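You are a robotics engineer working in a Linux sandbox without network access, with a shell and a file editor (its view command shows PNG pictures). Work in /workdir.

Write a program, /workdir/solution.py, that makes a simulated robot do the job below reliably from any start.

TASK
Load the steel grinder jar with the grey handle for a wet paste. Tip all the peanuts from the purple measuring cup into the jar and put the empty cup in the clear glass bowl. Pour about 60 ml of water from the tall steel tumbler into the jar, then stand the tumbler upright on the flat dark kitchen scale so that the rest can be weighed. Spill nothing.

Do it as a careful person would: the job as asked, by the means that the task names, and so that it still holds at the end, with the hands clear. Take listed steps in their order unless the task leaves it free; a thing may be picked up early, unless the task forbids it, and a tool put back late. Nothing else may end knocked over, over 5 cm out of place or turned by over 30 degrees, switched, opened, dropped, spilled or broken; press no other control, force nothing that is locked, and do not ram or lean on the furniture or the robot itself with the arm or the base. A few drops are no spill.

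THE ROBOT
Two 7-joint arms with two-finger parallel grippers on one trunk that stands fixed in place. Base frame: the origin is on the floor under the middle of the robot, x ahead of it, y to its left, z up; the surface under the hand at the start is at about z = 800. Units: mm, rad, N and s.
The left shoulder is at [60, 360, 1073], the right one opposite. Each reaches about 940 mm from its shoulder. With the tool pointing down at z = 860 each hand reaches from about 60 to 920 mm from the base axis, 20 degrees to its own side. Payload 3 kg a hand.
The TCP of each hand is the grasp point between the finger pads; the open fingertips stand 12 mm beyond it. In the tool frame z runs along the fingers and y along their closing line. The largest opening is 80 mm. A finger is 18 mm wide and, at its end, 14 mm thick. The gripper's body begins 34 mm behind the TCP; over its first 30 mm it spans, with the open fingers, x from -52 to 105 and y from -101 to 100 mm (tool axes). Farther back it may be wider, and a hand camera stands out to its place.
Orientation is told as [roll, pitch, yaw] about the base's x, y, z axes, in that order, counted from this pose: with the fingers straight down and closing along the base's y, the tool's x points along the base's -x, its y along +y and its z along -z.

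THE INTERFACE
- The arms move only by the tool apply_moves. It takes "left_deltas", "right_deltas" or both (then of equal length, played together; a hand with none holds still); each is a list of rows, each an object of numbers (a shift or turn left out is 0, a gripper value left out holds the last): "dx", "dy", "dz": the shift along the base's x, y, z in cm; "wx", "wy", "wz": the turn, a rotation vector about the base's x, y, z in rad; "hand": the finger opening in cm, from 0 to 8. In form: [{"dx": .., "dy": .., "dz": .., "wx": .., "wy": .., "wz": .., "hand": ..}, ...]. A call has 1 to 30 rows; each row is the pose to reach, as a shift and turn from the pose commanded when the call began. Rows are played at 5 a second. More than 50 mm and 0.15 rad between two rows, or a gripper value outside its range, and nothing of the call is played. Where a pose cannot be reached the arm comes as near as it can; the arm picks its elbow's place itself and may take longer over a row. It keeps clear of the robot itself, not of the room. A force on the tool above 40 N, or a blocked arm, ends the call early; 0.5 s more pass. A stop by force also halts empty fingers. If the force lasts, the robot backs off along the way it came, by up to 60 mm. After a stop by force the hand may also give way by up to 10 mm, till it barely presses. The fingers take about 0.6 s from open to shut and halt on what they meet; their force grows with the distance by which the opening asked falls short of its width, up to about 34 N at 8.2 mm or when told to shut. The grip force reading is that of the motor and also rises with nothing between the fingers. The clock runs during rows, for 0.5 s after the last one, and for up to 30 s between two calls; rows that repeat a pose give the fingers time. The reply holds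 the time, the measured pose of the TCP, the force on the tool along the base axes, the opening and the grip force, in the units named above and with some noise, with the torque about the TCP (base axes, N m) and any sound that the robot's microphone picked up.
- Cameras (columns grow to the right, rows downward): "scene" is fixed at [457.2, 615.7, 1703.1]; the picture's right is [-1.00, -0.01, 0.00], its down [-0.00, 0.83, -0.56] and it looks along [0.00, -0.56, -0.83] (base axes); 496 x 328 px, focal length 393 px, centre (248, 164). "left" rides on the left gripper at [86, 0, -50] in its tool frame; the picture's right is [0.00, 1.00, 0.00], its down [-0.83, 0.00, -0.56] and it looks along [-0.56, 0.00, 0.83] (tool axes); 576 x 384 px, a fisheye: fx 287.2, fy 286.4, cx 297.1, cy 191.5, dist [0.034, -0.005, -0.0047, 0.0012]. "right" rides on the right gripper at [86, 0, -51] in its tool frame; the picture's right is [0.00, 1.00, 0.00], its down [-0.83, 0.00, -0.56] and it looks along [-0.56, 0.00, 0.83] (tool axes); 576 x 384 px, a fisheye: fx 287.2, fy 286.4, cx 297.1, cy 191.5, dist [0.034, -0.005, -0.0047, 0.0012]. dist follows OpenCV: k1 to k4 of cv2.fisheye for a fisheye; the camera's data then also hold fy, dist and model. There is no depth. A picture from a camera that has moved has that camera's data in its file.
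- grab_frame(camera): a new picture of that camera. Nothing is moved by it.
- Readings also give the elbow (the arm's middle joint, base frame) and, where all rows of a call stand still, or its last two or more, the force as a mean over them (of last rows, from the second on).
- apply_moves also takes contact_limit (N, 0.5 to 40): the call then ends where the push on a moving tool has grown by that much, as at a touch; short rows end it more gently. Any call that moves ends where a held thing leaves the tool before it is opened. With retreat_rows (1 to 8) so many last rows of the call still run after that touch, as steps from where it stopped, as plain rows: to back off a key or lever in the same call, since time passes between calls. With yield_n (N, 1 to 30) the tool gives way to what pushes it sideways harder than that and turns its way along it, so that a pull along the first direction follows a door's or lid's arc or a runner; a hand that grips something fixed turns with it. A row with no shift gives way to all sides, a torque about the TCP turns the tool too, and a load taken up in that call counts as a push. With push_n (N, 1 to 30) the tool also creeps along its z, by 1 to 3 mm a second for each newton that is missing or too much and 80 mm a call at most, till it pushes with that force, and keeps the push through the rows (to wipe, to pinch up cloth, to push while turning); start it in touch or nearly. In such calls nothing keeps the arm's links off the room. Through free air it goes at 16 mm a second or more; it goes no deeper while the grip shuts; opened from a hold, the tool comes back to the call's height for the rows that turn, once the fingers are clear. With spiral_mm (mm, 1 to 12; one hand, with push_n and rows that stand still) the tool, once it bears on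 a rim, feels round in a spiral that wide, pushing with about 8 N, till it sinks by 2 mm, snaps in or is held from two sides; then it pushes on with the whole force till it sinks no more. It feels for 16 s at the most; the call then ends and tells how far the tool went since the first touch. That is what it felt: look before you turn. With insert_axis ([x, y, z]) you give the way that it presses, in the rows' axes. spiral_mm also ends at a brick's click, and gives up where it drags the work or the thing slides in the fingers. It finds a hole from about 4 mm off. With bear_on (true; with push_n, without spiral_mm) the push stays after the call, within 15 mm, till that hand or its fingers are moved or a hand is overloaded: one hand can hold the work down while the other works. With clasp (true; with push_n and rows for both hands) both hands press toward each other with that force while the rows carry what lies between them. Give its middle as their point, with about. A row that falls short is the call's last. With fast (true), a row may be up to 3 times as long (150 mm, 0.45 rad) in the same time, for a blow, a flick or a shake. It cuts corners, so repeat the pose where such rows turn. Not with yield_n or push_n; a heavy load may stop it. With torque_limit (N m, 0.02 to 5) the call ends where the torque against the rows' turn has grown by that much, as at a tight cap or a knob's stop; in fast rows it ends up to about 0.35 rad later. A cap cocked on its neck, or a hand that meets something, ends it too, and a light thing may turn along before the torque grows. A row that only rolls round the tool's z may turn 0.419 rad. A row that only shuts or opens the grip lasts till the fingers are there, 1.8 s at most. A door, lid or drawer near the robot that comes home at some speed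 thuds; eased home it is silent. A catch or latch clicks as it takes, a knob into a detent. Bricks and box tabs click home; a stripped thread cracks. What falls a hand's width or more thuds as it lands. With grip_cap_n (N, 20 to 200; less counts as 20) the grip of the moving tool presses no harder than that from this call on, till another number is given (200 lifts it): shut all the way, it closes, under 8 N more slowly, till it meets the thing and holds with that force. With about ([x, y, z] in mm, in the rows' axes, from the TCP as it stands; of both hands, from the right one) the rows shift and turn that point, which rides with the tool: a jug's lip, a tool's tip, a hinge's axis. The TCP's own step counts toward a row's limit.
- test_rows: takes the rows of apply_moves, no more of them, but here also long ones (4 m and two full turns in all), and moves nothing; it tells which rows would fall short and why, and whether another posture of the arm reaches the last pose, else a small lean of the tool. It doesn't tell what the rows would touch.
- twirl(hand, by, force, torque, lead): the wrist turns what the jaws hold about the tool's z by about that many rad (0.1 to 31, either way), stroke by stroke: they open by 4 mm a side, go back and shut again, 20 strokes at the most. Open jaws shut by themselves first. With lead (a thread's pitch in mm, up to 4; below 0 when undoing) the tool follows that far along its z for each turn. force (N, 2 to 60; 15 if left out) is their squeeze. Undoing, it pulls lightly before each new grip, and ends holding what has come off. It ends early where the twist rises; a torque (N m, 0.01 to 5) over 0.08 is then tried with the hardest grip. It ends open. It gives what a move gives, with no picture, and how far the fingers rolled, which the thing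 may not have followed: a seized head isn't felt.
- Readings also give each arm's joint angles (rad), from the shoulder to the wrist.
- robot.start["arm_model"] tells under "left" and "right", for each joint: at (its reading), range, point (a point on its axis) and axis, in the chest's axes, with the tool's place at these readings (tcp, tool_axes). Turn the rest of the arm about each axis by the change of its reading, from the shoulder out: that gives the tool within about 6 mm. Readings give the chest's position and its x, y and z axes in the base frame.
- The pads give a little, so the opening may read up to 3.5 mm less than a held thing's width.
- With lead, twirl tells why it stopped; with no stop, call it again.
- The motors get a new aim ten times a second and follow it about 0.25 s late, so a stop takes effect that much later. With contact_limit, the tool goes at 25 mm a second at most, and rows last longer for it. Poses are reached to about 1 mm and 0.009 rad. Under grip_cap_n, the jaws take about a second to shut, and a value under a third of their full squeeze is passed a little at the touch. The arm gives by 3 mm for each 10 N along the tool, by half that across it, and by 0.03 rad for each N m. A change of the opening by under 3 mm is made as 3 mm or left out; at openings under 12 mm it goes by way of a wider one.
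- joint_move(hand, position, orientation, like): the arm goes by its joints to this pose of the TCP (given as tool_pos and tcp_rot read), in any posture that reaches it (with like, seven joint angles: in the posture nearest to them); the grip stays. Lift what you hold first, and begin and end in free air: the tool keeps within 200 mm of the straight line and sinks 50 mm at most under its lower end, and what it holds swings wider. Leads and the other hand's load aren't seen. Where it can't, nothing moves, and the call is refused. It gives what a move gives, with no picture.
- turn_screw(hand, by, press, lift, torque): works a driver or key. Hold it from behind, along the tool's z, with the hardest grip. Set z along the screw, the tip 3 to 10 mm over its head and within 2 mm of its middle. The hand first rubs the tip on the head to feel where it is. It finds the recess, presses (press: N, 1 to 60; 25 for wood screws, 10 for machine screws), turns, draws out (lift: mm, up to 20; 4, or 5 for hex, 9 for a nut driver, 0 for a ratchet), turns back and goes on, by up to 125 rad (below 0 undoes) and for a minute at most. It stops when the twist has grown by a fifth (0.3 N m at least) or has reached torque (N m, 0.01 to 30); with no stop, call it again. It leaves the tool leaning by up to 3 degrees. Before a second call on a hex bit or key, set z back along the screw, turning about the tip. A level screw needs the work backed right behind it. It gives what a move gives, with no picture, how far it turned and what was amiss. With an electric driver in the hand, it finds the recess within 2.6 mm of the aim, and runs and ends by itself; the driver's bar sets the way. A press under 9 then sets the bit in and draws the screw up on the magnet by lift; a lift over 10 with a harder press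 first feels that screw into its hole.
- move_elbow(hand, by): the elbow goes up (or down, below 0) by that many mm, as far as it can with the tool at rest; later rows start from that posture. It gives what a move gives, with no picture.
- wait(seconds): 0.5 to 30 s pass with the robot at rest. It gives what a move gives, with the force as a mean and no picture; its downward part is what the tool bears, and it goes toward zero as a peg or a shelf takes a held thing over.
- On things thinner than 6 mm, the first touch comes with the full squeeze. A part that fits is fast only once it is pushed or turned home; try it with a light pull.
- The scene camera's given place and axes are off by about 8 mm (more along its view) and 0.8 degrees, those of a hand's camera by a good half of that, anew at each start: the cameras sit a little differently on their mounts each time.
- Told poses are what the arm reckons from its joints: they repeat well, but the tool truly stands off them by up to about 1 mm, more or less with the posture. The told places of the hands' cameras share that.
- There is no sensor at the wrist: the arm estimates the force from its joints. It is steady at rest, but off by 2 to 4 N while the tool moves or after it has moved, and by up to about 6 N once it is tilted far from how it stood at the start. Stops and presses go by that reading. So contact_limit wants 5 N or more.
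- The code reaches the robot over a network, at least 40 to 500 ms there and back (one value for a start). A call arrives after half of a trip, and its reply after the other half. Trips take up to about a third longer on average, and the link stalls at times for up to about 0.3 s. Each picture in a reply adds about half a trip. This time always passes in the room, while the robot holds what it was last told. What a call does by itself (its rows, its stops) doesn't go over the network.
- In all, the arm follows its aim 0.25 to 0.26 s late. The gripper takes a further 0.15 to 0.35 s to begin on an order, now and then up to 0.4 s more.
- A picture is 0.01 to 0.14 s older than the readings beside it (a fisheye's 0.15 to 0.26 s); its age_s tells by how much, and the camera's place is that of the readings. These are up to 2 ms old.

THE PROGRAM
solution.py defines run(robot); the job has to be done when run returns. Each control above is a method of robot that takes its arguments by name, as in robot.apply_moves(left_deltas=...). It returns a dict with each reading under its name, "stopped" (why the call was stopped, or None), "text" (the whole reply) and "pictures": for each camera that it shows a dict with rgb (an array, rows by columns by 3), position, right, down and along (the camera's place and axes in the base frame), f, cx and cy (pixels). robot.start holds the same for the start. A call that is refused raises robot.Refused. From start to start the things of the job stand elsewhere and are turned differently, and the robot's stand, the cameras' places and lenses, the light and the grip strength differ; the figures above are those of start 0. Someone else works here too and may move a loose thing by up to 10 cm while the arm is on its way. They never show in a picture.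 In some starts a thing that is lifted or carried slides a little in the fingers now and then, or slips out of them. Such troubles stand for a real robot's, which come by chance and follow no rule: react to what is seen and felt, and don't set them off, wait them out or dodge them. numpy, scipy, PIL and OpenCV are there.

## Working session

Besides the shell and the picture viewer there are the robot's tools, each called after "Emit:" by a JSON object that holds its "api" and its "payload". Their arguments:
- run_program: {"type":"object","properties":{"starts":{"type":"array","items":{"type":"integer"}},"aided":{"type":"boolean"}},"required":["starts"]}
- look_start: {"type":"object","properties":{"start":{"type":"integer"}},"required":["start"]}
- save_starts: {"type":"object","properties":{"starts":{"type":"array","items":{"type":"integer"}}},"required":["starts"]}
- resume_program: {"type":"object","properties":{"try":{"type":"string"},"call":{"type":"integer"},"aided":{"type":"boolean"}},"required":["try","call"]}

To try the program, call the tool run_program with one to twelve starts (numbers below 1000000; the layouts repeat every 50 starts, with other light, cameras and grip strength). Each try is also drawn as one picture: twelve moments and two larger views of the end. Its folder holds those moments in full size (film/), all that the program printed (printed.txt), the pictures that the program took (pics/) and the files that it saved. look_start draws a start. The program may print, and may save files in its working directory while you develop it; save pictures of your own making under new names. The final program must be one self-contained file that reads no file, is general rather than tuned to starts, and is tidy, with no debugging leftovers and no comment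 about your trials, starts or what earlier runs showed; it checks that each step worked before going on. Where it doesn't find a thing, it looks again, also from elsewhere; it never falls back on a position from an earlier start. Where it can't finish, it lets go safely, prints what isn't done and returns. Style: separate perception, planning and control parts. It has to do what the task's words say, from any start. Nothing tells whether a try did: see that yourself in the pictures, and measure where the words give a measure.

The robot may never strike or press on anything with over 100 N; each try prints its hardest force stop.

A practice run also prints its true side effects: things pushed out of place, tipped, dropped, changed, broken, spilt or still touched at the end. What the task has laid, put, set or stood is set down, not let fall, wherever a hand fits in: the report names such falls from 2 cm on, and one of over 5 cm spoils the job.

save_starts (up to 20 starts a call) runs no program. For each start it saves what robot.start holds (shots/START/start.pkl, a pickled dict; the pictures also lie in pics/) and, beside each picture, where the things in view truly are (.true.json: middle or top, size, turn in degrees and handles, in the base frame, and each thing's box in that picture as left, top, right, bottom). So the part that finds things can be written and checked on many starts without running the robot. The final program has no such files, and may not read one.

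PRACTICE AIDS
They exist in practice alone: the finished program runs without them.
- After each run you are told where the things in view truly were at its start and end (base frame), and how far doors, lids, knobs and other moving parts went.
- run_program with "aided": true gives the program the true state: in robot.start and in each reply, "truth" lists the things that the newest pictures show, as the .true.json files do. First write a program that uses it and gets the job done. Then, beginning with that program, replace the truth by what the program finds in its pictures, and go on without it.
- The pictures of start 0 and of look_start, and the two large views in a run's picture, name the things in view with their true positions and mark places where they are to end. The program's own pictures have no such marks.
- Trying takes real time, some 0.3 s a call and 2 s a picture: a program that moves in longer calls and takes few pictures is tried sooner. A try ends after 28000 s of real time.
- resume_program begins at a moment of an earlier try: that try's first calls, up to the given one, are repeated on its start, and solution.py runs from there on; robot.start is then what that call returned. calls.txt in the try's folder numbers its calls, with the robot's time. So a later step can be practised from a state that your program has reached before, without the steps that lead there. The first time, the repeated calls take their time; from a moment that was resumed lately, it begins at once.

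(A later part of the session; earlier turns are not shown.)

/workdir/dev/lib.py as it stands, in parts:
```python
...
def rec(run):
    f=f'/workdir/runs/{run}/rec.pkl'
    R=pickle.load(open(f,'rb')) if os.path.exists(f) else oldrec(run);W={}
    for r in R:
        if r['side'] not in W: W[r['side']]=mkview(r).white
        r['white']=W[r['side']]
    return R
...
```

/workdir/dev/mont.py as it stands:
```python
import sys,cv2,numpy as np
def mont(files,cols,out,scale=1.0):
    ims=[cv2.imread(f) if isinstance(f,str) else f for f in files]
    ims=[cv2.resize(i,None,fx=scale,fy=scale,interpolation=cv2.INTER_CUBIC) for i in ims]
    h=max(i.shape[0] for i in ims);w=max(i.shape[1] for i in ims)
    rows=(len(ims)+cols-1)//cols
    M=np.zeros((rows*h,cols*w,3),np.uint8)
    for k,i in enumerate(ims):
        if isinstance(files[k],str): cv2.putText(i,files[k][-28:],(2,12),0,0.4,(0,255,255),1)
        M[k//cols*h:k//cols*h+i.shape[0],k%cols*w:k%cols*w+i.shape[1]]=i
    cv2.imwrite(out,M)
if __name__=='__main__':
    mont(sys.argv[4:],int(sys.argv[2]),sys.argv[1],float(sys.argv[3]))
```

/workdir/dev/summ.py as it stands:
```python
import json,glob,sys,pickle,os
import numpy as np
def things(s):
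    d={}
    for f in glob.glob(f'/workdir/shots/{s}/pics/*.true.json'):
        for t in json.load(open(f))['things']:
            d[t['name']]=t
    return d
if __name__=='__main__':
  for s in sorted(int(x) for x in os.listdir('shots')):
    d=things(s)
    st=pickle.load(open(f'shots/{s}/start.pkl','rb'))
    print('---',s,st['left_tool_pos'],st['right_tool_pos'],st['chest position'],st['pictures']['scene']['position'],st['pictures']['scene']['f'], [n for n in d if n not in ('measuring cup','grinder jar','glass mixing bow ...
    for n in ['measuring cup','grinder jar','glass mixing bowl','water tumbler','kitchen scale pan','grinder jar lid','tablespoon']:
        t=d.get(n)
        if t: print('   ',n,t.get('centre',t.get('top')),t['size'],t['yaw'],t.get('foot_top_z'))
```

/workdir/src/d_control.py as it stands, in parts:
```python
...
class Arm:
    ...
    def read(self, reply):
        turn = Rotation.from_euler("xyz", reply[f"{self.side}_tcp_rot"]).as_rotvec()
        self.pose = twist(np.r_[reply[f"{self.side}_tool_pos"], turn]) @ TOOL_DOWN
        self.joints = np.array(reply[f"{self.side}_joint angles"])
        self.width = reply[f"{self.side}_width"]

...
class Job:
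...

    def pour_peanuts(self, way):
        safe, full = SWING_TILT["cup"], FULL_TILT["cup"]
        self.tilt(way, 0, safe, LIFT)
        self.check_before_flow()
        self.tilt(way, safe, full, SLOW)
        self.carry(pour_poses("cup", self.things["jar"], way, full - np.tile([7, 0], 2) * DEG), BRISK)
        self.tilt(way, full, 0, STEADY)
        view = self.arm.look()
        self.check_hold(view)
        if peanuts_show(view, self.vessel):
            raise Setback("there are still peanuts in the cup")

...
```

Emit:
{"api": "run_program", "payload": {"starts": [157,200,201,203,204,206,209,210,211,212,214,217], "aided": true}}

```text
start 157: the program ran to its end; ended at 221 s after 93 calls; force stops 0; side effects: none; picture: runs/030_start157/film.png
truly, at the start (base frame, mm): measuring cup middle [395.0, -13.0, 817.0], turned 114.0 degrees; grinder jar middle [671.0, -26.0, 856.0], turned -70.0 degrees; glass mixing bowl middle [340.0, -234.0, 844.0], turned 176.0 degrees; water tumbler middle [597.0, 164.0, 848.0], turned -166.0 degrees; kitchen scale pan top [428.0, 250.0, 818.0], turned -90.0 degrees; tablespoon middle [671.0, -245.0, 809.0], turned -101.0 degrees; coconut slice middle [679.0, -189.0, 811.0], turned -102.0 degrees; coconut slice middle [674.0, -178.0, 806.0], turned -101.0 degrees; coconut slice middle [690.0, -189.0, 808.0], turned -101.0 degrees; pulse button middle [790.0, 381.0, 874.0], slid to -0.0 (shut 0.0, open 4.0); drive coupler middle [890.0, 420.0, 954.0], turned to -0.0 degrees (shut 0.0, open 360.0); grinder jar lid middle [645.0, 285.0, 823.0], turned -90.0 degrees; speed dial middle [785.0, 435.0, 868.0], turned to 0.0 degrees (shut 0.0, open 135.0); steel bowl middle [615.0, 450.0, 828.0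], turned -90.0 degrees; lid latch middle [646.0, 43.0, 904.0], slid to 0.0 (shut 0.0, open 9.0); dough ball middle [605.0, -510.0, 816.0]
truly, at the end (base frame, mm): measuring cup middle [354.0, -229.0, 824.0], turned 46.0 degrees; grinder jar middle [671.0, -26.0, 856.0], turned -70.0 degrees; glass mixing bowl middle [340.0, -234.0, 844.0], turned 176.0 degrees; water tumbler middle [597.0, 164.0, 848.0], turned -166.0 degrees; kitchen scale pan top [428.0, 250.0, 818.0], turned -90.0 degrees
truly, parts that move: pulse button slides from 0 (shut) to 4 (open) mm: -0 at the start, -0 to -0 on the way, -0 at the end; drive coupler turns from 0 (shut) to 360 (open) degrees: -0 at the start, -0 to -0 on the way, -0 at the end; speed dial turns from 0 (shut) to 135 (open) degrees: 0 at the start, 0 to 0 on the way, 0 at the end; lid latch slides from 0 (shut) to 9 (open) mm: 0 at the start, 0 to 0 on the way, 0 at the end; jar spindle turns from 0 (shut) to 360 (open) degrees: -0 at the start, -0 to -0 on the way, -0 at the end; kitchen scale tare button slides from 0 (shut) to 2 (open) mm: -0 at the start, -0 to -0 on the way, -0 at the end
Stopping: cup only.
Not done: pouring the water into the jar; standing the tumbler on the scale.

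start 200: the program ran to its end; ended at 211 s after 93 calls; force stops 0; side effects: none; picture: runs/030_start200/film.png
truly, at the start (base frame, mm): measuring cup middle [368.0, -65.0, 817.0], turned -12.0 degrees; grinder jar middle [699.0, 158.0, 856.0], turned 90.0 degrees; glass mixing bowl middle [373.0, -328.0, 844.0], turned 163.0 degrees; water tumbler middle [550.0, -82.0, 848.0], turned 16.0 degrees; kitchen scale pan top [428.0, 300.0, 818.0], turned -90.0 degrees; tablespoon middle [671.0, -195.0, 809.0], turned -101.0 degrees; coconut slice middle [679.0, -139.0, 811.0], turned -102.0 degrees; coconut slice middle [674.0, -128.0, 806.0], turned -101.0 degrees; coconut slice middle [690.0, -140.0, 808.0], turned -101.0 degrees; lid latch middle [699.0, 85.0, 904.0], slid to 0.0 (shut 0.0, open 9.0)
truly, at the end (base frame, mm): measuring cup middle [354.0, -324.0, 826.0], turned 129.0 degrees; grinder jar middle [699.0, 158.0, 856.0], turned 90.0 degrees; glass mixing bowl middle [373.0, -328.0, 844.0], turned 163.0 degrees; water tumbler middle [550.0, -82.0, 848.0], turned 16.0 degrees; kitchen scale pan top [428.0, 300.0, 818.0], turned -90.0 degrees
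truly, parts that move: lid latch slides from 0 (shut) to 9 (open) mm: 0 at the start, 0 to 0 on the way, 0 at the end; jar spindle turns from 0 (shut) to 360 (open) degrees: -0 at the start, -0 to -0 on the way, 0 at the end; kitchen scale tare button slides from 0 (shut) to 2 (open) mm: -0 at the start, -0 to -0 on the way, -0 at the end; pulse button slides from 0 (shut) to 4 (open) mm: -0 at the start, -0 to -0 on the way, -0 at the end; drive coupler turns from 0 (shut) to 360 (open) degrees: -0 at the start, -0 to -0 on the way, -0 at the end; speed dial turns from 0 (shut) to 135 (open) degrees: 0 at the start, 0 to 0 on the way, 0 at the end
Trying anew: the cup has slid.
Stopping: cup only.
Not done: pouring the water into the jar; standing the tumbler on the scale.

start 201: the program ran to its end; ended at 427 s after 150 calls; force stops 0; side effects: none; picture: runs/030_start201/film.png
truly, at the start (base frame, mm): measuring cup middle [384.0, 9.0, 817.0], turned -100.0 degrees; grinder jar middle [716.0, 128.0, 856.0], turned -48.0 degrees; glass mixing bowl middle [378.0, -222.0, 844.0], turned 4.0 degrees; water tumbler middle [545.0, 99.0, 848.0], turned 101.0 degrees; kitchen scale pan top [428.0, 350.0, 818.0], turned -90.0 degrees; lid latch middle [667.0, 182.0, 904.0], slid to 0.0 (shut 0.0, open 9.0); kitchen scale middle [410.0, 350.0, 809.0], turned -90.0 degrees; grinder jar lid middle [645.0, 385.0, 823.0], turned -90.0 degrees; kitchen scale tare button middle [324.0, 295.0, 819.0], slid to -0.0 (shut 0.0, open 2.0)
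truly, at the end (base frame, mm): measuring cup middle [391.0, -215.0, 824.0], turned 54.0 degrees; grinder jar middle [716.0, 128.0, 856.0], turned -48.0 degrees; glass mixing bowl middle [378.0, -222.0, 844.0], turned 4.0 degrees; water tumbler middle [545.0, 99.0, 848.0], turned 101.0 degrees; kitchen scale pan top [428.0, 350.0, 818.0], turned -90.0 degrees
truly, parts that move: lid latch slides from 0 (shut) to 9 (open) mm: 0 at the start, 0 to 0 on the way, 0 at the end; kitchen scale tare button slides from 0 (shut) to 2 (open) mm: -0 at the start, -0 to -0 on the way, -0 at the end; jar spindle turns from 0 (shut) to 360 (open) degrees: -0 at the start, -0 to -0 on the way, 0 at the end; pulse button slides from 0 (shut) to 4 (open) mm: -0 at the start, -0 to -0 on the way, -0 at the end; speed dial turns from 0 (shut) to 135 (open) degrees: 0 at the start, 0 to 0 on the way, 0 at the end
Trying anew: the right arm was stopped.
The cup has slipped out of the fingers.
Trying anew: there are still peanuts in the cup.
Stopping: cup only.
Not done: pouring the water into the jar; standing the tumbler on the scale.

start 203: the program ran to its end; ended at 296 s after 117 calls; force stops 0; side effects: none; picture: runs/030_start203/film.png
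truly, at the start (base frame, mm): measuring cup middle [576.0, -60.0, 817.0], turned -21.0 degrees; grinder jar middle [789.0, 153.0, 856.0], turned -143.0 degrees; glass mixing bowl middle [430.0, -423.0, 844.0], turned 57.0 degrees; water tumbler middle [427.0, 92.0, 848.0], turned -24.0 degrees; kitchen scale pan top [478.0, 300.0, 818.0], turned -90.0 degrees; lid latch middle [848.0, 196.0, 904.0], slid to 0.0 (shut 0.0, open 9.0); grinder jar lid middle [695.0, 335.0, 823.0], turned -90.0 degrees; kitchen scale middle [460.0, 300.0, 809.0], turned -90.0 degrees; jar spindle middle [771.0, 139.0, 831.0], turned to -0.0 degrees (shut 0.0, open 360.0)
truly, at the end (base frame, mm): measuring cup middle [440.0, -410.0, 824.0], turned 25.0 degrees; grinder jar middle [789.0, 153.0, 856.0], turned -143.0 degrees; glass mixing bowl middle [430.0, -423.0, 844.0], turned 57.0 degrees; water tumbler middle [427.0, 92.0, 848.0], turned -24.0 degrees; kitchen scale pan top [478.0, 300.0, 818.0], turned -90.0 degrees
truly, parts that move: lid latch slides from 0 (shut) to 9 (open) mm: 0 at the start, 0 to 0 on the way, 0 at the end; jar spindle turns from 0 (shut) to 360 (open) degrees: -0 at the start, -0 to -0 on the way, 0 at the end; kitchen scale tare button slides from 0 (shut) to 2 (open) mm: -0 at the start, -0 to -0 on the way, -0 at the end; pulse button slides from 0 (shut) to 4 (open) mm: -0 at the start, -0 to -0 on the way, -0 at the end; speed dial turns from 0 (shut) to 135 (open) degrees: 0 at the start, 0 to 0 on the way, 0 at the end; drive coupler turns from 0 (shut) to 360 (open) degrees: -0 at the start, -0 to -0 on the way, -0 at the end
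Stopping: cup only.
Not done: pouring the water into the jar; standing the tumbler on the scale.

start 204: the program ran to its end; ended at 285 s after 114 calls; force stops 0; side effects: none; picture: runs/030_start204/film.png
truly, at the start (base frame, mm): measuring cup middle [408.0, -16.0, 817.0], turned -59.0 degrees; grinder jar middle [710.0, 126.0, 856.0], turned 137.0 degrees; glass mixing bowl middle [399.0, -455.0, 844.0], turned 118.0 degrees; water tumbler middle [580.0, -97.0, 848.0], turned -95.0 degrees; kitchen scale pan top [428.0, 300.0, 818.0], turned -90.0 degrees; kitchen scale middle [410.0, 300.0, 809.0], turned -90.0 degrees; kitchen scale tare button middle [324.0, 245.0, 819.0], slid to -0.0 (shut 0.0, open 2.0)
truly, at the end (base frame, mm): measuring cup middle [411.0, -463.0, 824.0], turned -10.0 degrees; grinder jar middle [710.0, 126.0, 856.0], turned 137.0 degrees; glass mixing bowl middle [399.0, -455.0, 844.0], turned 118.0 degrees; water tumbler middle [580.0, -97.0, 848.0], turned -95.0 degrees; kitchen scale pan top [428.0, 300.0, 818.0], turned -90.0 degrees
truly, parts that move: kitchen scale tare button slides from 0 (shut) to 2 (open) mm: -0 at the start, -0 to -0 on the way, -0 at the end; lid latch slides from 0 (shut) to 9 (open) mm: 0 at the start, 0 to 0 on the way, 0 at the end; jar spindle turns from 0 (shut) to 360 (open) degrees: -0 at the start, -0 to -0 on the way, 0 at the end; pulse button slides from 0 (shut) to 4 (open) mm: -0 at the start, -0 to -0 on the way, -0 at the end; drive coupler turns from 0 (shut) to 360 (open) degrees: -0 at the start, -0 to -0 on the way, -0 at the end; speed dial turns from 0 (shut) to 135 (open) degrees: 0 at the start, 0 to 0 on the way, 0 at the end
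Stopping: cup only.
Not done: pouring the water into the jar; standing the tumbler on the scale.

start 206: the program ran to its end; ended at 230 s after 93 calls; force stops 0; side effects: none; picture: runs/030_start206/film.png
truly, at the start (base frame, mm): measuring cup middle [367.0, -79.0, 817.0], turned 110.0 degrees; grinder jar middle [781.0, 13.0, 856.0], turned -24.0 degrees; glass mixing bowl middle [425.0, -305.0, 844.0], turned -151.0 degrees; water tumbler middle [597.0, 43.0, 848.0], turned 111.0 degrees; kitchen scale pan top [478.0, 300.0, 818.0], turned -90.0 degrees; lid latch middle [715.0, 44.0, 904.0], slid to 0.0 (shut 0.0, open 9.0)
truly, at the end (base frame, mm): measuring cup middle [436.0, -294.0, 824.0], turned 20.0 degrees; grinder jar middle [781.0, 13.0, 856.0], turned -24.0 degrees; glass mixing bowl middle [425.0, -305.0, 844.0], turned -151.0 degrees; water tumbler middle [597.0, 43.0, 848.0], turned 111.0 degrees; kitchen scale pan top [478.0, 300.0, 818.0], turned -90.0 degrees
truly, parts that move: lid latch slides from 0 (shut) to 9 (open) mm: 0 at the start, 0 to 0 on the way, 0 at the end; jar spindle turns from 0 (shut) to 360 (open) degrees: -0 at the start, -0 to -0 on the way, -0 at the end; kitchen scale tare button slides from 0 (shut) to 2 (open) mm: -0 at the start, -0 to -0 on the way, -0 at the end; pulse button slides from 0 (shut) to 4 (open) mm: -0 at the start, -0 to -0 on the way, -0 at the end; speed dial turns from 0 (shut) to 135 (open) degrees: 0 at the start, 0 to 0 on the way, 0 at the end; drive coupler turns from 0 (shut) to 360 (open) degrees: -0 at the start, -0 to -0 on the way, -0 at the end
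Stopping: cup only.
Not done: pouring the water into the jar; standing the tumbler on the scale.

start 209: the program ran to its end; ended at 438 s after 163 calls; force stops 0; side effects: none; picture: runs/030_start209/film.png
truly, at the start (base frame, mm): measuring cup middle [470.0, -84.0, 817.0], turned -139.0 degrees; grinder jar middle [832.0, 102.0, 856.0], turned 179.0 degrees; glass mixing bowl middle [414.0, -380.0, 844.0], turned 159.0 degrees; water tumbler middle [611.0, -35.0, 848.0], turned -38.0 degrees; kitchen scale pan top [478.0, 300.0, 818.0], turned -90.0 degrees; grinder jar lid middle [695.0, 335.0, 823.0], turned -90.0 degrees; kitchen scale middle [460.0, 300.0, 809.0], turned -90.0 degrees; lid latch middle [905.0, 100.0, 904.0], slid to 0.0 (shut 0.0, open 9.0); jar spindle middle [809.0, 102.0, 831.0], turned to -0.0 degrees (shut 0.0, open 360.0)
truly, at the end (base frame, mm): measuring cup middle [390.0, -373.0, 829.0], turned 120.0 degrees; grinder jar middle [832.0, 102.0, 856.0], turned 179.0 degrees; glass mixing bowl middle [414.0, -380.0, 844.0], turned 159.0 degrees; water tumbler middle [611.0, -35.0, 848.0], turned -38.0 degrees; kitchen scale pan top [478.0, 300.0, 818.0], turned -90.0 degrees
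truly, parts that move: lid latch slides from 0 (shut) to 9 (open) mm: 0 at the start, 0 to 0 on the way, 0 at the end; jar spindle turns from 0 (shut) to 360 (open) degrees: -0 at the start, -0 to -0 on the way, -0 at the end; kitchen scale tare button slides from 0 (shut) to 2 (open) mm: -0 at the start, -0 to -0 on the way, -0 at the end; pulse button slides from 0 (shut) to 4 (open) mm: -0 at the start, -0 to -0 on the way, -0 at the end; speed dial turns from 0 (shut) to 135 (open) degrees: 0 at the start, 0 to 0 on the way, 0 at the end; drive coupler turns from 0 (shut) to 360 (open) degrees: -0 at the start, -0 to -0 on the way, -0 at the end
Trying anew: the cup has slid.
Trying anew: the left arm was stopped.
The cup has slipped out of the fingers.
Stopping: cup only.
Not done: pouring the water into the jar; standing the tumbler on the scale.

start 210: the program ran to its end; ended at 332 s after 115 calls; force stops 0; side effects: none; picture: runs/030_start210/film.png
truly, at the start (base frame, mm): measuring cup middle [368.0, 62.0, 817.0], turned 73.0 degrees; grinder jar middle [627.0, 135.0, 856.0], turned 92.0 degrees; glass mixing bowl middle [391.0, -226.0, 844.0], turned 73.0 degrees; water tumbler middle [480.0, 40.0, 848.0], turned -136.0 degrees; kitchen scale pan top [378.0, 300.0, 818.0], turned -90.0 degrees; lid latch middle [629.0, 62.0, 904.0], slid to 0.0 (shut 0.0, open 9.0); pulse button middle [740.0, 431.0, 874.0], slid to -0.0 (shut 0.0, open 4.0); grinder jar lid middle [595.0, 335.0, 823.0], turned -90.0 degrees; drive coupler middle [840.0, 470.0, 954.0], turned to -0.0 degrees (shut 0.0, open 360.0); speed dial middle [735.0, 485.0, 868.0], turned to 0.0 degrees (shut 0.0, open 135.0); steel bowl middle [565.0, 500.0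, 828.0], turned -90.0 degrees; coconut slice middle [629.0, -139.0, 811.0], turned -102.0 degrees; coconut slice middle [624.0, -128.0, 806.0], turned -101.0 degrees; coconut slice middle [640.0, -139.0, 808.0], turned -101.0 degrees; tablespoon middle [621.0, -195.0, 809.0], turned -101.0 degrees; jar spindle middle [626.0, 158.0, 831.0], turned to -0.0 degrees (shut 0.0, open 360.0)
truly, at the end (base frame, mm): measuring cup middle [381.0, -238.0, 824.0], turned -105.0 degrees; grinder jar middle [627.0, 135.0, 856.0], turned 92.0 degrees; glass mixing bowl middle [391.0, -226.0, 844.0], turned 73.0 degrees; water tumbler middle [480.0, 40.0, 848.0], turned -136.0 degrees; kitchen scale pan top [378.0, 300.0, 818.0], turned -90.0 degrees
truly, parts that move: lid latch slides from 0 (shut) to 9 (open) mm: 0 at the start, 0 to 0 on the way, 0 at the end; pulse button slides from 0 (shut) to 4 (open) mm: -0 at the start, -0 to -0 on the way, -0 at the end; drive coupler turns from 0 (shut) to 360 (open) degrees: -0 at the start, -0 to -0 on the way, -0 at the end; speed dial turns from 0 (shut) to 135 (open) degrees: 0 at the start, 0 to 0 on the way, 0 at the end; jar spindle turns from 0 (shut) to 360 (open) degrees: -0 at the start, -0 to -0 on the way, 0 at the end; kitchen scale tare button slides from 0 (shut) to 2 (open) mm: -0 at the start, -0 to -0 on the way, -0 at the end
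Stopping: cup only.
Not done: pouring the water into the jar; standing the tumbler on the scale.

start 211: the program ran to its end; ended at 334 s after 117 calls; force stops 0; side effects: none; picture: runs/030_start211/film.png
truly, at the start (base frame, mm): measuring cup middle [410.0, -85.0, 817.0], turned -32.0 degrees; grinder jar middle [761.0, -58.0, 856.0], turned 93.0 degrees; glass mixing bowl middle [354.0, -434.0, 844.0], turned -101.0 degrees; water tumbler middle [638.0, 173.0, 848.0], turned -128.0 degrees; kitchen scale pan top [378.0, 300.0, 818.0], turned -90.0 degrees; lid latch middle [765.0, -131.0, 904.0], slid to 0.0 (shut 0.0, open 9.0); tablespoon middle [621.0, -195.0, 809.0], turned -101.0 degrees; coconut slice middle [629.0, -139.0, 811.0], turned -102.0 degrees; coconut slice middle [640.0, -139.0, 808.0], turned -101.0 degrees; coconut slice middle [624.0, -128.0, 806.0], turned -101.0 degrees; dough ball middle [555.0, -460.0, 816.0]
truly, at the end (base frame, mm): measuring cup middle [372.0, -438.0, 826.0], turned 23.0 degrees; grinder jar middle [761.0, -58.0, 856.0], turned 93.0 degrees; glass mixing bowl middle [354.0, -434.0, 844.0], turned -101.0 degrees; water tumbler middle [638.0, 173.0, 848.0], turned -128.0 degrees; kitchen scale pan top [378.0, 300.0, 818.0], turned -90.0 degrees
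truly, parts that move: lid latch slides from 0 (shut) to 9 (open) mm: 0 at the start, 0 to 0 on the way, 0 at the end; jar spindle turns from 0 (shut) to 360 (open) degrees: -0 at the start, -0 to -0 on the way, 0 at the end; pulse button slides from 0 (shut) to 4 (open) mm: -0 at the start, -0 to -0 on the way, -0 at the end; drive coupler turns from 0 (shut) to 360 (open) degrees: -0 at the start, -0 to -0 on the way, -0 at the end; speed dial turns from 0 (shut) to 135 (open) degrees: 0 at the start, 0 to 0 on the way, 0 at the end; kitchen scale tare button slides from 0 (shut) to 2 (open) mm: -0 at the start, -0 to -0 on the way, -0 at the end
Stopping: cup only.
Not done: pouring the water into the jar; standing the tumbler on the scale.

start 212: the program ran to its end; ended at 281 s after 118 calls; force stops 0; side effects: none; picture: runs/030_start212/film.png
truly, at the start (base frame, mm): measuring cup middle [627.0, -83.0, 817.0], turned 73.0 degrees; grinder jar middle [820.0, 155.0, 856.0], turned 15.0 degrees; glass mixing bowl middle [491.0, -401.0, 844.0], turned 95.0 degrees; water tumbler middle [525.0, 56.0, 848.0], turned 119.0 degrees; kitchen scale pan top [528.0, 300.0, 818.0], turned -90.0 degrees; lid latch middle [749.0, 136.0, 904.0], slid to 0.0 (shut 0.0, open 9.0); kitchen scale middle [510.0, 300.0, 809.0], turned -90.0 degrees
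truly, at the end (base frame, mm): measuring cup middle [490.0, -385.0, 824.0], turned 120.0 degrees; grinder jar middle [820.0, 155.0, 856.0], turned 15.0 degrees; glass mixing bowl middle [491.0, -401.0, 844.0], turned 95.0 degrees; water tumbler middle [525.0, 56.0, 848.0], turned 119.0 degrees; kitchen scale pan top [528.0, 300.0, 818.0], turned -90.0 degrees
truly, parts that move: lid latch slides from 0 (shut) to 9 (open) mm: 0 at the start, 0 to 0 on the way, 0 at the end; kitchen scale tare button slides from 0 (shut) to 2 (open) mm: -0 at the start, -0 to -0 on the way, -0 at the end; jar spindle turns from 0 (shut) to 360 (open) degrees: -0 at the start, -0 to -0 on the way, -0 at the end; pulse button slides from 0 (shut) to 4 (open) mm: -0 at the start, -0 to -0 on the way, -0 at the end; speed dial turns from 0 (shut) to 135 (open) degrees: 0 at the start, 0 to 0 on the way, 0 at the end
Stopping: cup only.
Not done: pouring the water into the jar; standing the tumbler on the scale.

start 214: the program ran to its end; ended at 214 s after 90 calls; force stops 0; side effects: none; picture: runs/030_start214/film.png
truly, at the start (base frame, mm): measuring cup middle [364.0, -33.0, 817.0], turned 109.0 degrees; grinder jar middle [684.0, 62.0, 856.0], turned -9.0 degrees; glass mixing bowl middle [349.0, -300.0, 844.0], turned 10.0 degrees; water tumbler middle [368.0, 137.0, 848.0], turned 145.0 degrees; kitchen scale pan top [428.0, 300.0, 818.0], turned -90.0 degrees; lid latch middle [612.0, 74.0, 904.0], slid to 0.0 (shut 0.0, open 9.0)
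truly, at the end (base frame, mm): measuring cup middle [346.0, -286.0, 823.0], turned 128.0 degrees; grinder jar middle [684.0, 62.0, 856.0], turned -9.0 degrees; glass mixing bowl middle [351.0, -300.0, 844.0], turned 12.0 degrees; water tumbler middle [368.0, 137.0, 848.0], turned 145.0 degrees; kitchen scale pan top [428.0, 300.0, 818.0], turned -90.0 degrees
truly, parts that move: lid latch slides from 0 (shut) to 9 (open) mm: 0 at the start, 0 to 0 on the way, 0 at the end; jar spindle turns from 0 (shut) to 360 (open) degrees: -0 at the start, -0 to -0 on the way, -0 at the end; kitchen scale tare button slides from 0 (shut) to 2 (open) mm: -0 at the start, -0 to -0 on the way, -0 at the end; pulse button slides from 0 (shut) to 4 (open) mm: -0 at the start, -0 to -0 on the way, -0 at the end; drive coupler turns from 0 (shut) to 360 (open) degrees: -0 at the start, -0 to -0 on the way, -0 at the end; speed dial turns from 0 (shut) to 135 (open) degrees: 0 at the start, 0 to 0 on the way, 0 at the end
Stopping: cup only.
Not done: pouring the water into the jar; standing the tumbler on the scale.

start 217: the program ran to its end; ended at 267 s after 105 calls; force stops 0; side effects: none; picture: runs/030_start217/film.png
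truly, at the start (base frame, mm): measuring cup middle [447.0, 2.0, 817.0], turned -131.0 degrees; grinder jar middle [633.0, 11.0, 856.0], turned 177.0 degrees; glass mixing bowl middle [341.0, -402.0, 844.0], turned -32.0 degrees; water tumbler middle [430.0, 136.0, 848.0], turned 49.0 degrees; kitchen scale pan top [378.0, 300.0, 818.0], turned -90.0 degrees; pulse button middle [740.0, 431.0, 874.0], slid to -0.0 (shut 0.0, open 4.0); drive coupler middle [840.0, 470.0, 954.0], turned to -0.0 degrees (shut 0.0, open 360.0); lid latch middle [706.0, 7.0, 904.0], slid to 0.0 (shut 0.0, open 9.0); grinder jar lid middle [595.0, 335.0, 823.0], turned -90.0 degrees; tablespoon middle [621.0, -195.0, 809.0], turned -101.0 degrees; coconut slice middle [629.0, -139.0, 811.0], turned -102.0 degrees; coconut slice middle [624.0, -128.0, 806.0], turned -101.0 degrees; coconut slice middle [640.0, -139.0, 808.0], turned -101.0 degrees; speed dial middle [735.0, 485.0, 868.0], turned to 0.0 degrees (shut 0.0, open 135.0); jar spindle middle [610.0, 12.0, 831.0], turned to -0.0 degrees (shut 0.0, open 360.0)
truly, at the end (base frame, mm): measuring cup middle [344.0, -384.0, 825.0], turned 114.0 degrees; grinder jar middle [633.0, 11.0, 856.0], turned 177.0 degrees; glass mixing bowl middle [341.0, -402.0, 844.0], turned -32.0 degrees; water tumbler middle [430.0, 136.0, 848.0], turned 49.0 degrees; kitchen scale pan top [378.0, 300.0, 818.0], turned -90.0 degrees
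truly, parts that move: pulse button slides from 0 (shut) to 4 (open) mm: -0 at the start, -0 to -0 on the way, -0 at the end; drive coupler turns from 0 (shut) to 360 (open) degrees: -0 at the start, -0 to -0 on the way, -0 at the end; lid latch slides from 0 (shut) to 9 (open) mm: 0 at the start, 0 to 0 on the way, 0 at the end; speed dial turns from 0 (shut) to 135 (open) degrees: 0 at the start, 0 to 0 on the way, 0 at the end; jar spindle turns from 0 (shut) to 360 (open) degrees: -0 at the start, -0 to -0 on the way, 0 at the end; kitchen scale tare button slides from 0 (shut) to 2 (open) mm: -0 at the start, -0 to -0 on the way, -0 at the end
Trying anew: there are still peanuts in the cup.
Stopping: cup only.
Not done: pouring the water into the jar; standing the tumbler on the scale.
```

```bash
cd /workdir; cp dev/solution_clean_v1.py solution.py; cd dev; python3 sp.py 030 | cut -c1-200
```

```text
030_start157 ['240. 0. 100. 0.'] [] [(2, 738, -21), (1, 935, 145), (1, 712, -5)]
030_start200 ['105. 0. 0. 0.'] [] [(0, 874, 302), (0, 694, 150), (1, 985, 93)]
030_start201 [' 255. 0. -100. 5.', ' 255. 0. -100. 0.'] [] [(0, 786, 8), (0, 800, 28), (0, 794, -26)]
030_start203 ['105. 0. 100. 6.43'] [] [(0, 939, 135), (0, 833, 47), (0, 803, 41)]
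030_start204 ['105. 0. 0. 0.'] [] [(0, 707, 97), (2, 539, -85), (1, 938, -16)]
030_start206 [' 255. 0. -100. 0.71'] [] [(0, 333, -84), (1, 914, 6), (1, 813, 40)]
030_start209 ['120. 0. 100. 0.', '105. 0. 100. 7.14', '105. 0. 100. 0.'] [] [(2, 524, -55), (0, 854, 65), (2, 355, -356)]
030_start210 ['120. 0. 0. 0.'] [] [(1, 1019, 55), (0, 1018, 54), (2, 352, -285)]
030_start211 [' 240. 0. -100. 4.29'] [] [(0, 1018, 177), (1, 1018, 178), (1, 776, 0)]
030_start212 ['105. 0. 100. 2.86'] [] [(2, 448, -364), (2, 786, -451), (2, 574, -106)]
030_start214 ['120. 20. 100. 9.29'] [] [(1, 764, 138), (0, 706, -28), (0, 763, 25)]
030_start217 ['105. 0. 100. 0.', '105. 0. 100. 0.'] [] [(2, 278, -373), (1, 886, -17), (1, 391, -43)]
```

View /tmp/m1.png

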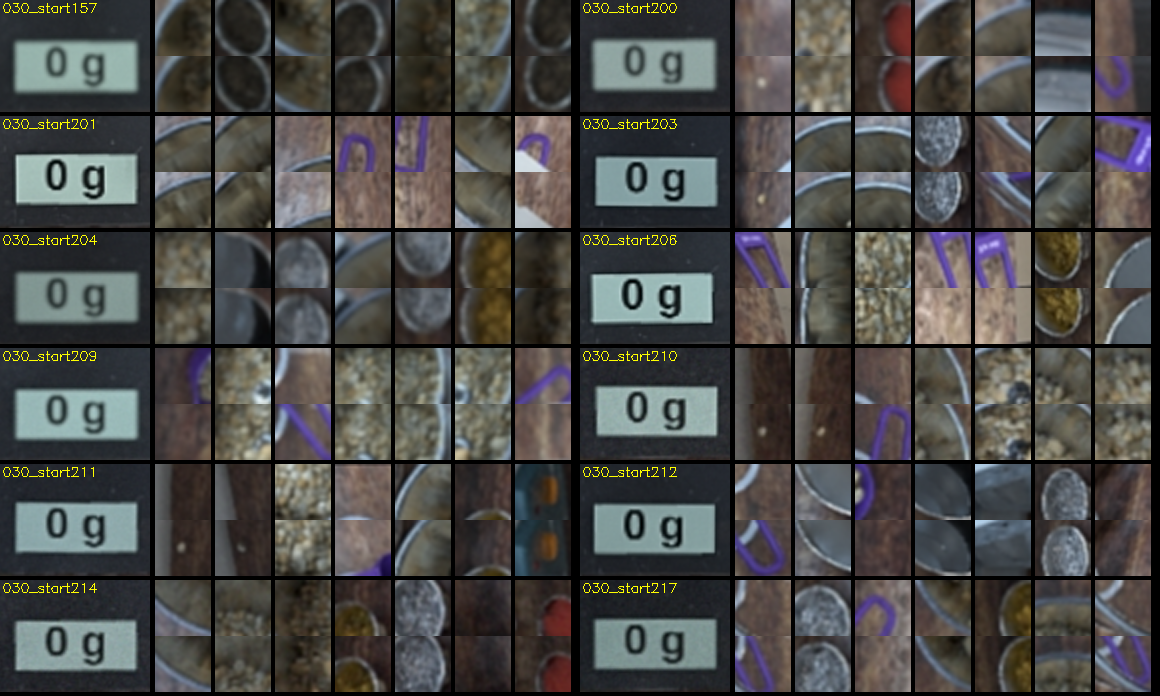

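```bash
cd /workdir/dev; grep -h -c "" /dev/null; for d in ../runs/02[2578]* ../runs/026* ../runs/030*; do echo "$(basename $d) $(grep -h peanuts_show $d/log.txt | awk '{print $5}' | tr '\n' ' ')"; done | awk 'NF>2 || ($2!="(0)" && NF>1)'; cat > t50.py <<'EOF'
from lib import *
ims=[]
for d in sorted(glob.glob('/workdir/runs/02[25678]*')+glob.glob('/workdir/runs/030*')):
    if 'still peanuts' not in open(d+'/printed.txt').read(): continue
    R=[r for r in rec(d.split('/')[-1]) if r['tag']=='pour_peanuts']
    for r in R:
        im=np.asarray(r['picture']['rgb'],np.uint8)[200:384,190:400,::-1].copy()
        cv2.putText(im,d.split('/')[-1],(2,12),0,.45,(0,255,255),1);ims.append(im)
while len(ims)%6: ims.append(ims[0]*0)
cv2.imwrite('/tmp/m1.png',np.vstack([np.hstack(ims[i:i+6]) for i in range(0,len(ims),6)]))
EOF
python3 t50.py; grep -E "held_pose|tilt<|pour_peanuts|best_pick" ../runs/028_start217/log.txt | cut -c1-230 | head -24
```

```text
0
022_start13 (76) (0) 
022_start51 (556) (168) (0) 
022_start68 (202) (0) 
022_start8 (392) (180) (170) (0) 
025_start51 (251) (0) 
025_start6 (119) (0) 
027_start201 (347) (0) 
027_start202 (380) (0) 
027_start210 (47) (0) 
028_start217 (338) (5) 
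028_start218 (368) (182) (3) 
028_start252 (292) (0) 
026_start62 (114) (0) 
030_start201 (375) (0) 
030_start217 (207) (0) 
  65.9 best_pick ['cup'] (Pick left 0.3 <469.3 28.3 800.0 yaw 49.1 tilt 0.0> Grip L-0 lean36 [ 0.94  0.13 -0.09  2.2  -0.73  1.04 -0.98], False) () 
 125.0 held_pose ['cup'] <580.9 10.6 940.2 yaw -25.1 tilt 0.4> ((0.52, 0.89)) rel <-0.8 0.1 -0.3 yaw -0.2 tilt -0.6>
 129.6   tilt<pour_peanuts l [601.9, -7.0, 951.9] w 56.8 F [-0.1, 0.0, 0.5] q [ 0.41  0.35  0.19  2.02 -0.35  0.5  -1.71] 
 133.6   tilt<pour_peanuts l [616.1, 0.0, 923.2] w 56.8 F [0.3, 1.4, 0.4] q [ 0.42  0.42  0.15  1.99  0.04  0.46 -0.95] 
 135.0 PIC 9 ['check_before_flow', 'pour_peanuts'] ([617.0, -37.0, 940.0], -94.0, 50)
 135.0 held_pose ['cup'] <623.1 -24.2 901.3 yaw 96.5 tilt 48.6> ((0.53, 0.86)) rel <0.7 -0.6 -0.3 yaw -0.2 tilt -1.5>
 141.9   tilt<pour_peanuts l [608.3, 27.2, 930.4] w 56.8 F [1.2, 1.8, -1.3] q [-0.81  1.26  1.34  2.1   1.41  0.27 -2.83] 
 143.8   pour_peanuts l [608.3, 27.2, 930.3] w 56.8 F [-0.2, 2.2, -1.7] q [-0.81  1.25  1.34  2.1   1.4   0.27 -2.82] 
 148.5   tilt<pour_peanuts l [612.8, -3.4, 935.5] w 56.8 F [0.3, 1.0, -1.5] q [ 0.45  0.4   0.14  1.98 -0.09  0.5  -1.24] 
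 153.2   tilt<pour_peanuts l [584.2, 8.5, 952.2] w 56.8 F [1.2, 0.2, 0.0] q [ 0.43  0.29  0.06  2.2  -1.    0.04 -2.11] 
 154.6 PIC 10 ['pour_peanuts'] ([551.0, 25.0, 936.0], 155.0, 0)
 154.6 held_pose ['cup'] <583.7 9.3 918.8 yaw -25.1 tilt -0.5> ((0.52, 0.80)) rel <-0.5 0.5 -0.4 yaw -0.2 tilt -1.1>
 170.4 held_pose ['cup'] <583.7 9.3 940.9 yaw -25.3 tilt -0.5> ((0.52, 0.80)) rel <-0.6 0.6 -0.1 yaw -0.4 tilt -1.0>
 174.8   tilt<pour_peanuts l [602.0, -6.6, 952.0] w 56.8 F [0.4, 1.5, 0.5] q [ 0.43  0.35  0.18  2.02 -0.34  0.5  -1.72] 
 178.9   tilt<pour_peanuts l [615.8, 0.5, 922.9] w 56.8 F [1.4, 1.7, 0.4] q [ 0.43  0.42  0.14  2.    0.06  0.45 -0.96] 
 180.3 PIC 12 ['check_before_flow', 'pour_peanuts'] ([617.0, -36.0, 940.0], -94.0, 50)
 180.3 held_pose ['cup'] <623.1 -23.5 900.9 yaw 95.0 tilt 47.5> ((0.54, 0.79)) rel <1.2 -0.5 -0.3 yaw -1.1 tilt -3.3>
 187.1   tilt<pour_peanuts l [609.0, 28.0, 930.7] w 56.8 F [1.0, 2.7, -1.7] q [-0.79  1.18  1.3   2.09  1.48  0.33 -2.85] 
 189.0   pour_peanuts l [608.5, 27.4, 931.1] w 56.8 F [1.6, 1.0, -0.1] q [-0.79  1.17  1.3   2.09  1.48  0.33 -2.84] 
 193.7   tilt<pour_peanuts l [612.5, -3.0, 935.5] w 56.8 F [1.1, 0.4, -1.2] q [ 0.45  0.4   0.13  1.98 -0.09  0.5  -1.24] 
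 198.4   tilt<pour_peanuts l [584.1, 8.9, 951.8] w 56.8 F [1.4, -0.4, -0.3] q [ 0.43  0.29  0.05  2.2  -1.01  0.04 -2.1 ] 
 199.8 PIC 13 ['pour_peanuts'] ([550.0, 25.0, 935.0], 155.0, 0)
 199.8 held_pose ['cup'] <583.6 9.9 918.5 yaw -25.2 tilt -0.7> ((0.52, 0.82)) rel <-0.8 0.5 -0.1 yaw -0.4 tilt -0.8>
 208.3 held_pose ['cup'] <372.3 -397.8 939.3 yaw -90.7 tilt 0.7> ((0.52, 0.80)) rel <-1.8 0.3 -1.0 yaw -0.6 tilt -0.6>
```

View /tmp/m1.png

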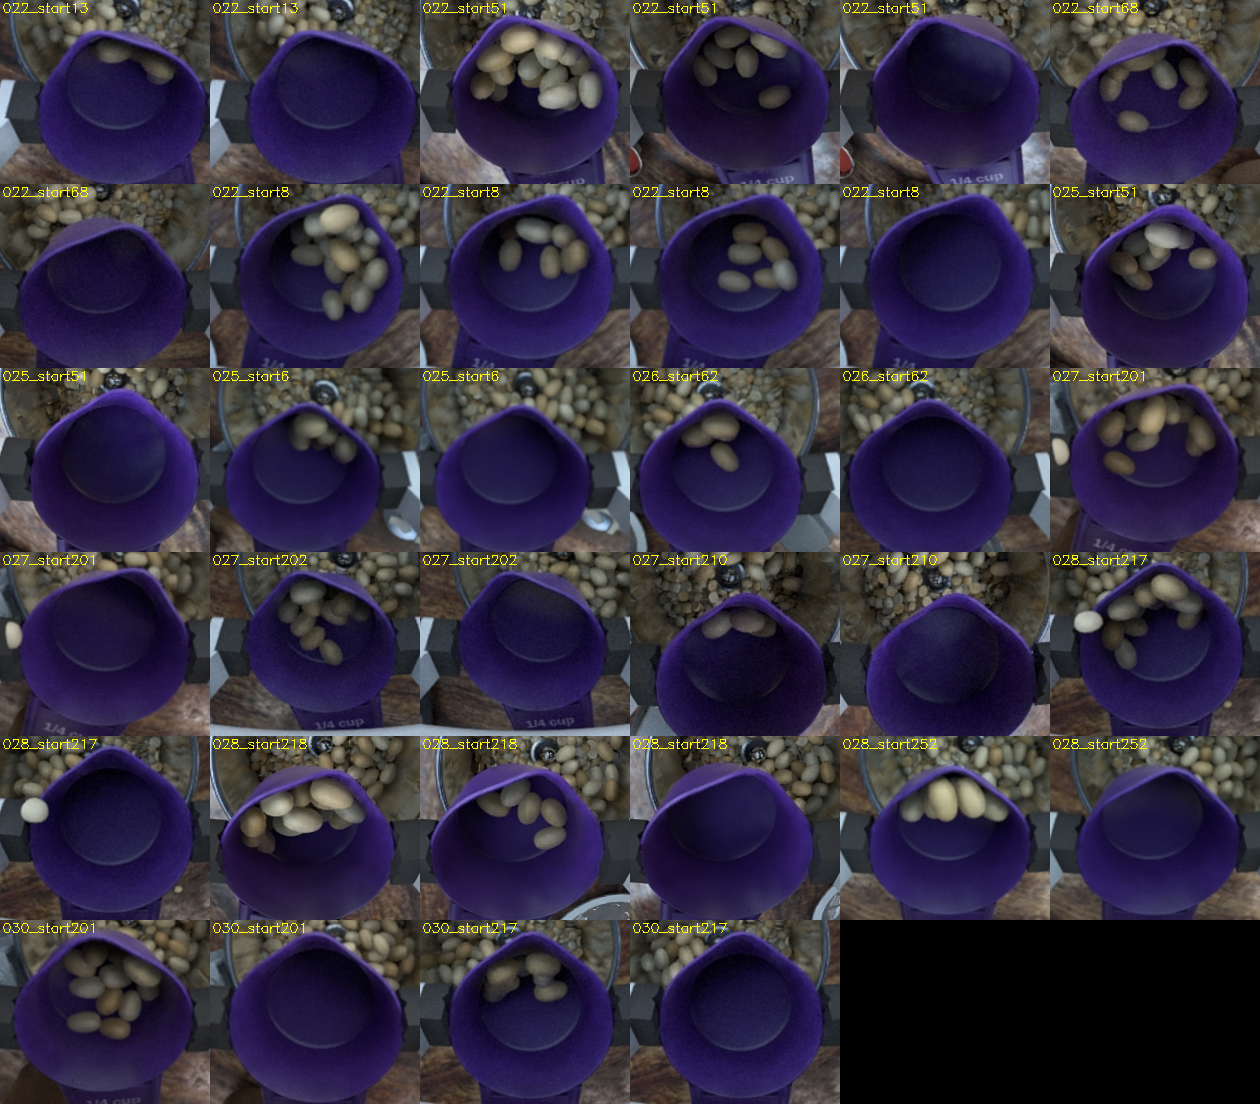

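```bash
cd /workdir/dev; cat > t51.py <<'EOF'
from lib import *
ims=[]
for n in ('027_start201','028_start217'):
    R=[r for r in rec(n) if r['name']=='cup' and r['tag']!='s']
    k=[i for i,r in enumerate(R) if r['tag']=='check_before_flow'][0]
    print([r['tag'] for r in R[k-1:]])
    for r in R[k-1:k+7]:
        im=np.asarray(r['picture']['rgb'],np.uint8)[184:384,165:425,::-1].copy()
        cv2.putText(im,n+' '+r['tag'],(2,12),0,.4,(0,255,255),1);ims.append(im)
    im=np.asarray(R[-1]['picture']['rgb'],np.uint8)[...,::-1]
    ims.append(im[70:270,165:425].copy());ims.append(cv2.resize(im,(260,200)))
cv2.imwrite('/tmp/m1.png',np.vstack([np.hstack(ims[i:i+5]) for i in range(0,len(ims),5)]))
EOF
python3 t51.py; sed -n 52,72p ../runs/028_start217/calls.txt; ls ../runs | grep -E "^02[34]"; ls -d ../runs/*res* 2>/dev/null | head
```

```text
['take_stock', 'check_before_flow', 'pour_peanuts', 'take_stock', 'check_before_flow', 'pour_peanuts', 'take_stock', 'set_down', 'put_away']
['take_stock', 'check_before_flow', 'pour_peanuts', 'take_stock', 'check_before_flow', 'pour_peanuts', 'take_stock', 'set_down', 'put_away']
52 135.2 s grab_frame
53 141.9 s apply_moves
54 143.8 s apply_moves
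55 148.5 s apply_moves
56 153.2 s apply_moves
57 154.6 s wait
58 154.8 s grab_frame
59 156.7 s wait
60 158.1 s apply_moves
61 169.0 s apply_moves
62 170.4 s wait
63 170.6 s grab_frame
64 174.8 s apply_moves
65 178.9 s apply_moves
66 180.3 s wait
67 180.5 s grab_frame
68 187.1 s apply_moves
69 189.0 s apply_moves
70 193.7 s apply_moves
71 198.4 s apply_moves
72 199.8 s wait
```

View /tmp/m1.png

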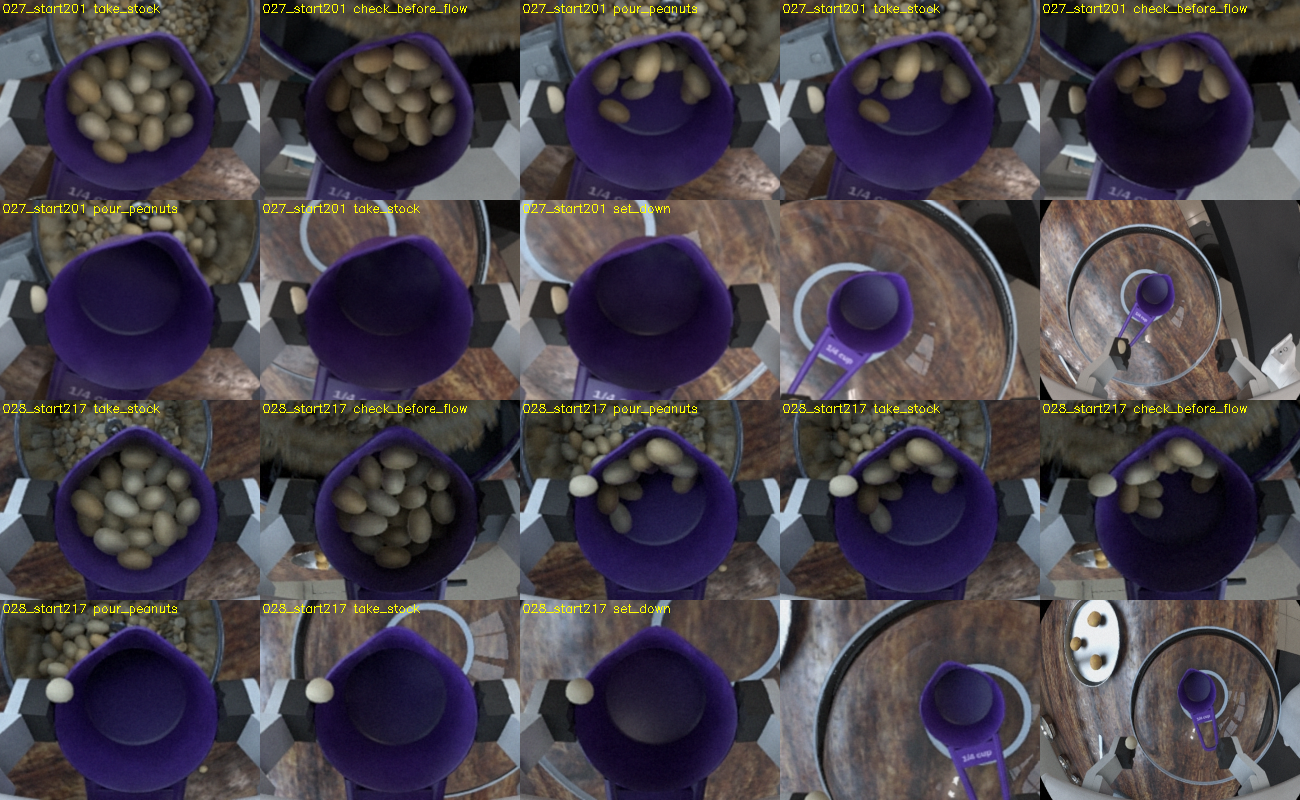

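```bash
cd /workdir; cat > solution.py <<'EOF'
def run(robot):
    for k in range(3):
        robot.grab_frame(camera='left')
        robot.wait(seconds=1.0)
    raise SystemExit
EOF
```

```text
(no output)
```

Emit:
{"api": "resume_program", "payload": {"try": "028_start217", "call": 53}}

```text
start 217: the program ran to its end; ended at 148 s after 6 calls; force stops 0; side effects: measuring cup is still touched; something was spilt; picture: runs/031_start217/film.png
truly, at the start (base frame, mm): measuring cup middle [447.0, 2.0, 817.0], turned -131.0 degrees; grinder jar middle [633.0, 11.0, 856.0], turned 177.0 degrees; glass mixing bowl middle [341.0, -402.0, 844.0], turned -32.0 degrees; water tumbler middle [430.0, 136.0, 848.0], turned 49.0 degrees; kitchen scale pan top [378.0, 300.0, 818.0], turned -90.0 degrees; pulse button middle [740.0, 431.0, 874.0], slid to -0.0 (shut 0.0, open 4.0); drive coupler middle [840.0, 470.0, 954.0], turned to -0.0 degrees (shut 0.0, open 360.0); lid latch middle [706.0, 7.0, 904.0], slid to 0.0 (shut 0.0, open 9.0); grinder jar lid middle [595.0, 335.0, 823.0], turned -90.0 degrees; tablespoon middle [621.0, -195.0, 809.0], turned -101.0 degrees; coconut slice middle [629.0, -139.0, 811.0], turned -102.0 degrees; coconut slice middle [624.0, -128.0, 806.0], turned -101.0 degrees; coconut slice middle [640.0, -139.0, 808.0], turned -101.0 degrees; speed dial middle [735.0, 485.0, 868.0], turned to 0.0 degrees (shut 0.0, open 135.0); jar spindle middle [610.0, 12.0, 831.0], turned to -0.0 degrees (shut 0.0, open 360.0)
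truly, at the end (base frame, mm): measuring cup middle [607.0, 32.0, 971.0], turned 105.0 degrees; grinder jar middle [633.0, 11.0, 856.0], turned 177.0 degrees; glass mixing bowl middle [341.0, -402.0, 844.0], turned -32.0 degrees; water tumbler middle [430.0, 136.0, 848.0], turned 49.0 degrees; kitchen scale pan top [378.0, 300.0, 818.0], turned -90.0 degrees; lid latch middle [706.0, 7.0, 904.0], slid to 0.0 (shut 0.0, open 9.0); coconut slice middle [624.0, -128.0, 806.0], turned -101.0 degrees; coconut slice middle [629.0, -139.0, 811.0], turned -102.0 degrees; coconut slice middle [640.0, -139.0, 808.0], turned -101.0 degrees; tablespoon middle [621.0, -195.0, 809.0], turned -101.0 degrees; salt bowl middle [878.0, -5.0, 811.0], turned -90.0 degrees; chilli powder bowl middle [895.0, 90.0, 811.0], turned -90.0 degrees; cumin bowl middle [875.0, 185.0, 811.0], turned -90.0 degrees; chana dal bowl middle [900.0, -100.0, 813.0], turned -90.0 degrees; kitchen scale middle [360.0, 300.0, 809.0], turned -90.0 degrees; teaspoon middle [975.0, 30.0, 807.0], turned -86.0 degrees
truly, parts that move: pulse button slides from 0 (shut) to 4 (open) mm: -0 at the start, -0 to -0 on the way, -0 at the end; drive coupler turns from 0 (shut) to 360 (open) degrees: -0 at the start, -0 to -0 on the way, -0 at the end; lid latch slides from 0 (shut) to 9 (open) mm: 0 at the start, 0 to 0 on the way, 0 at the end; speed dial turns from 0 (shut) to 135 (open) degrees: 0 at the start, 0 to 0 on the way, 0 at the end; jar spindle turns from 0 (shut) to 360 (open) degrees: -0 at the start, -0 to -0 on the way, 0 at the end; kitchen scale tare button slides from 0 (shut) to 2 (open) mm: -0 at the start, -0 to -0 on the way, -0 at the end
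```

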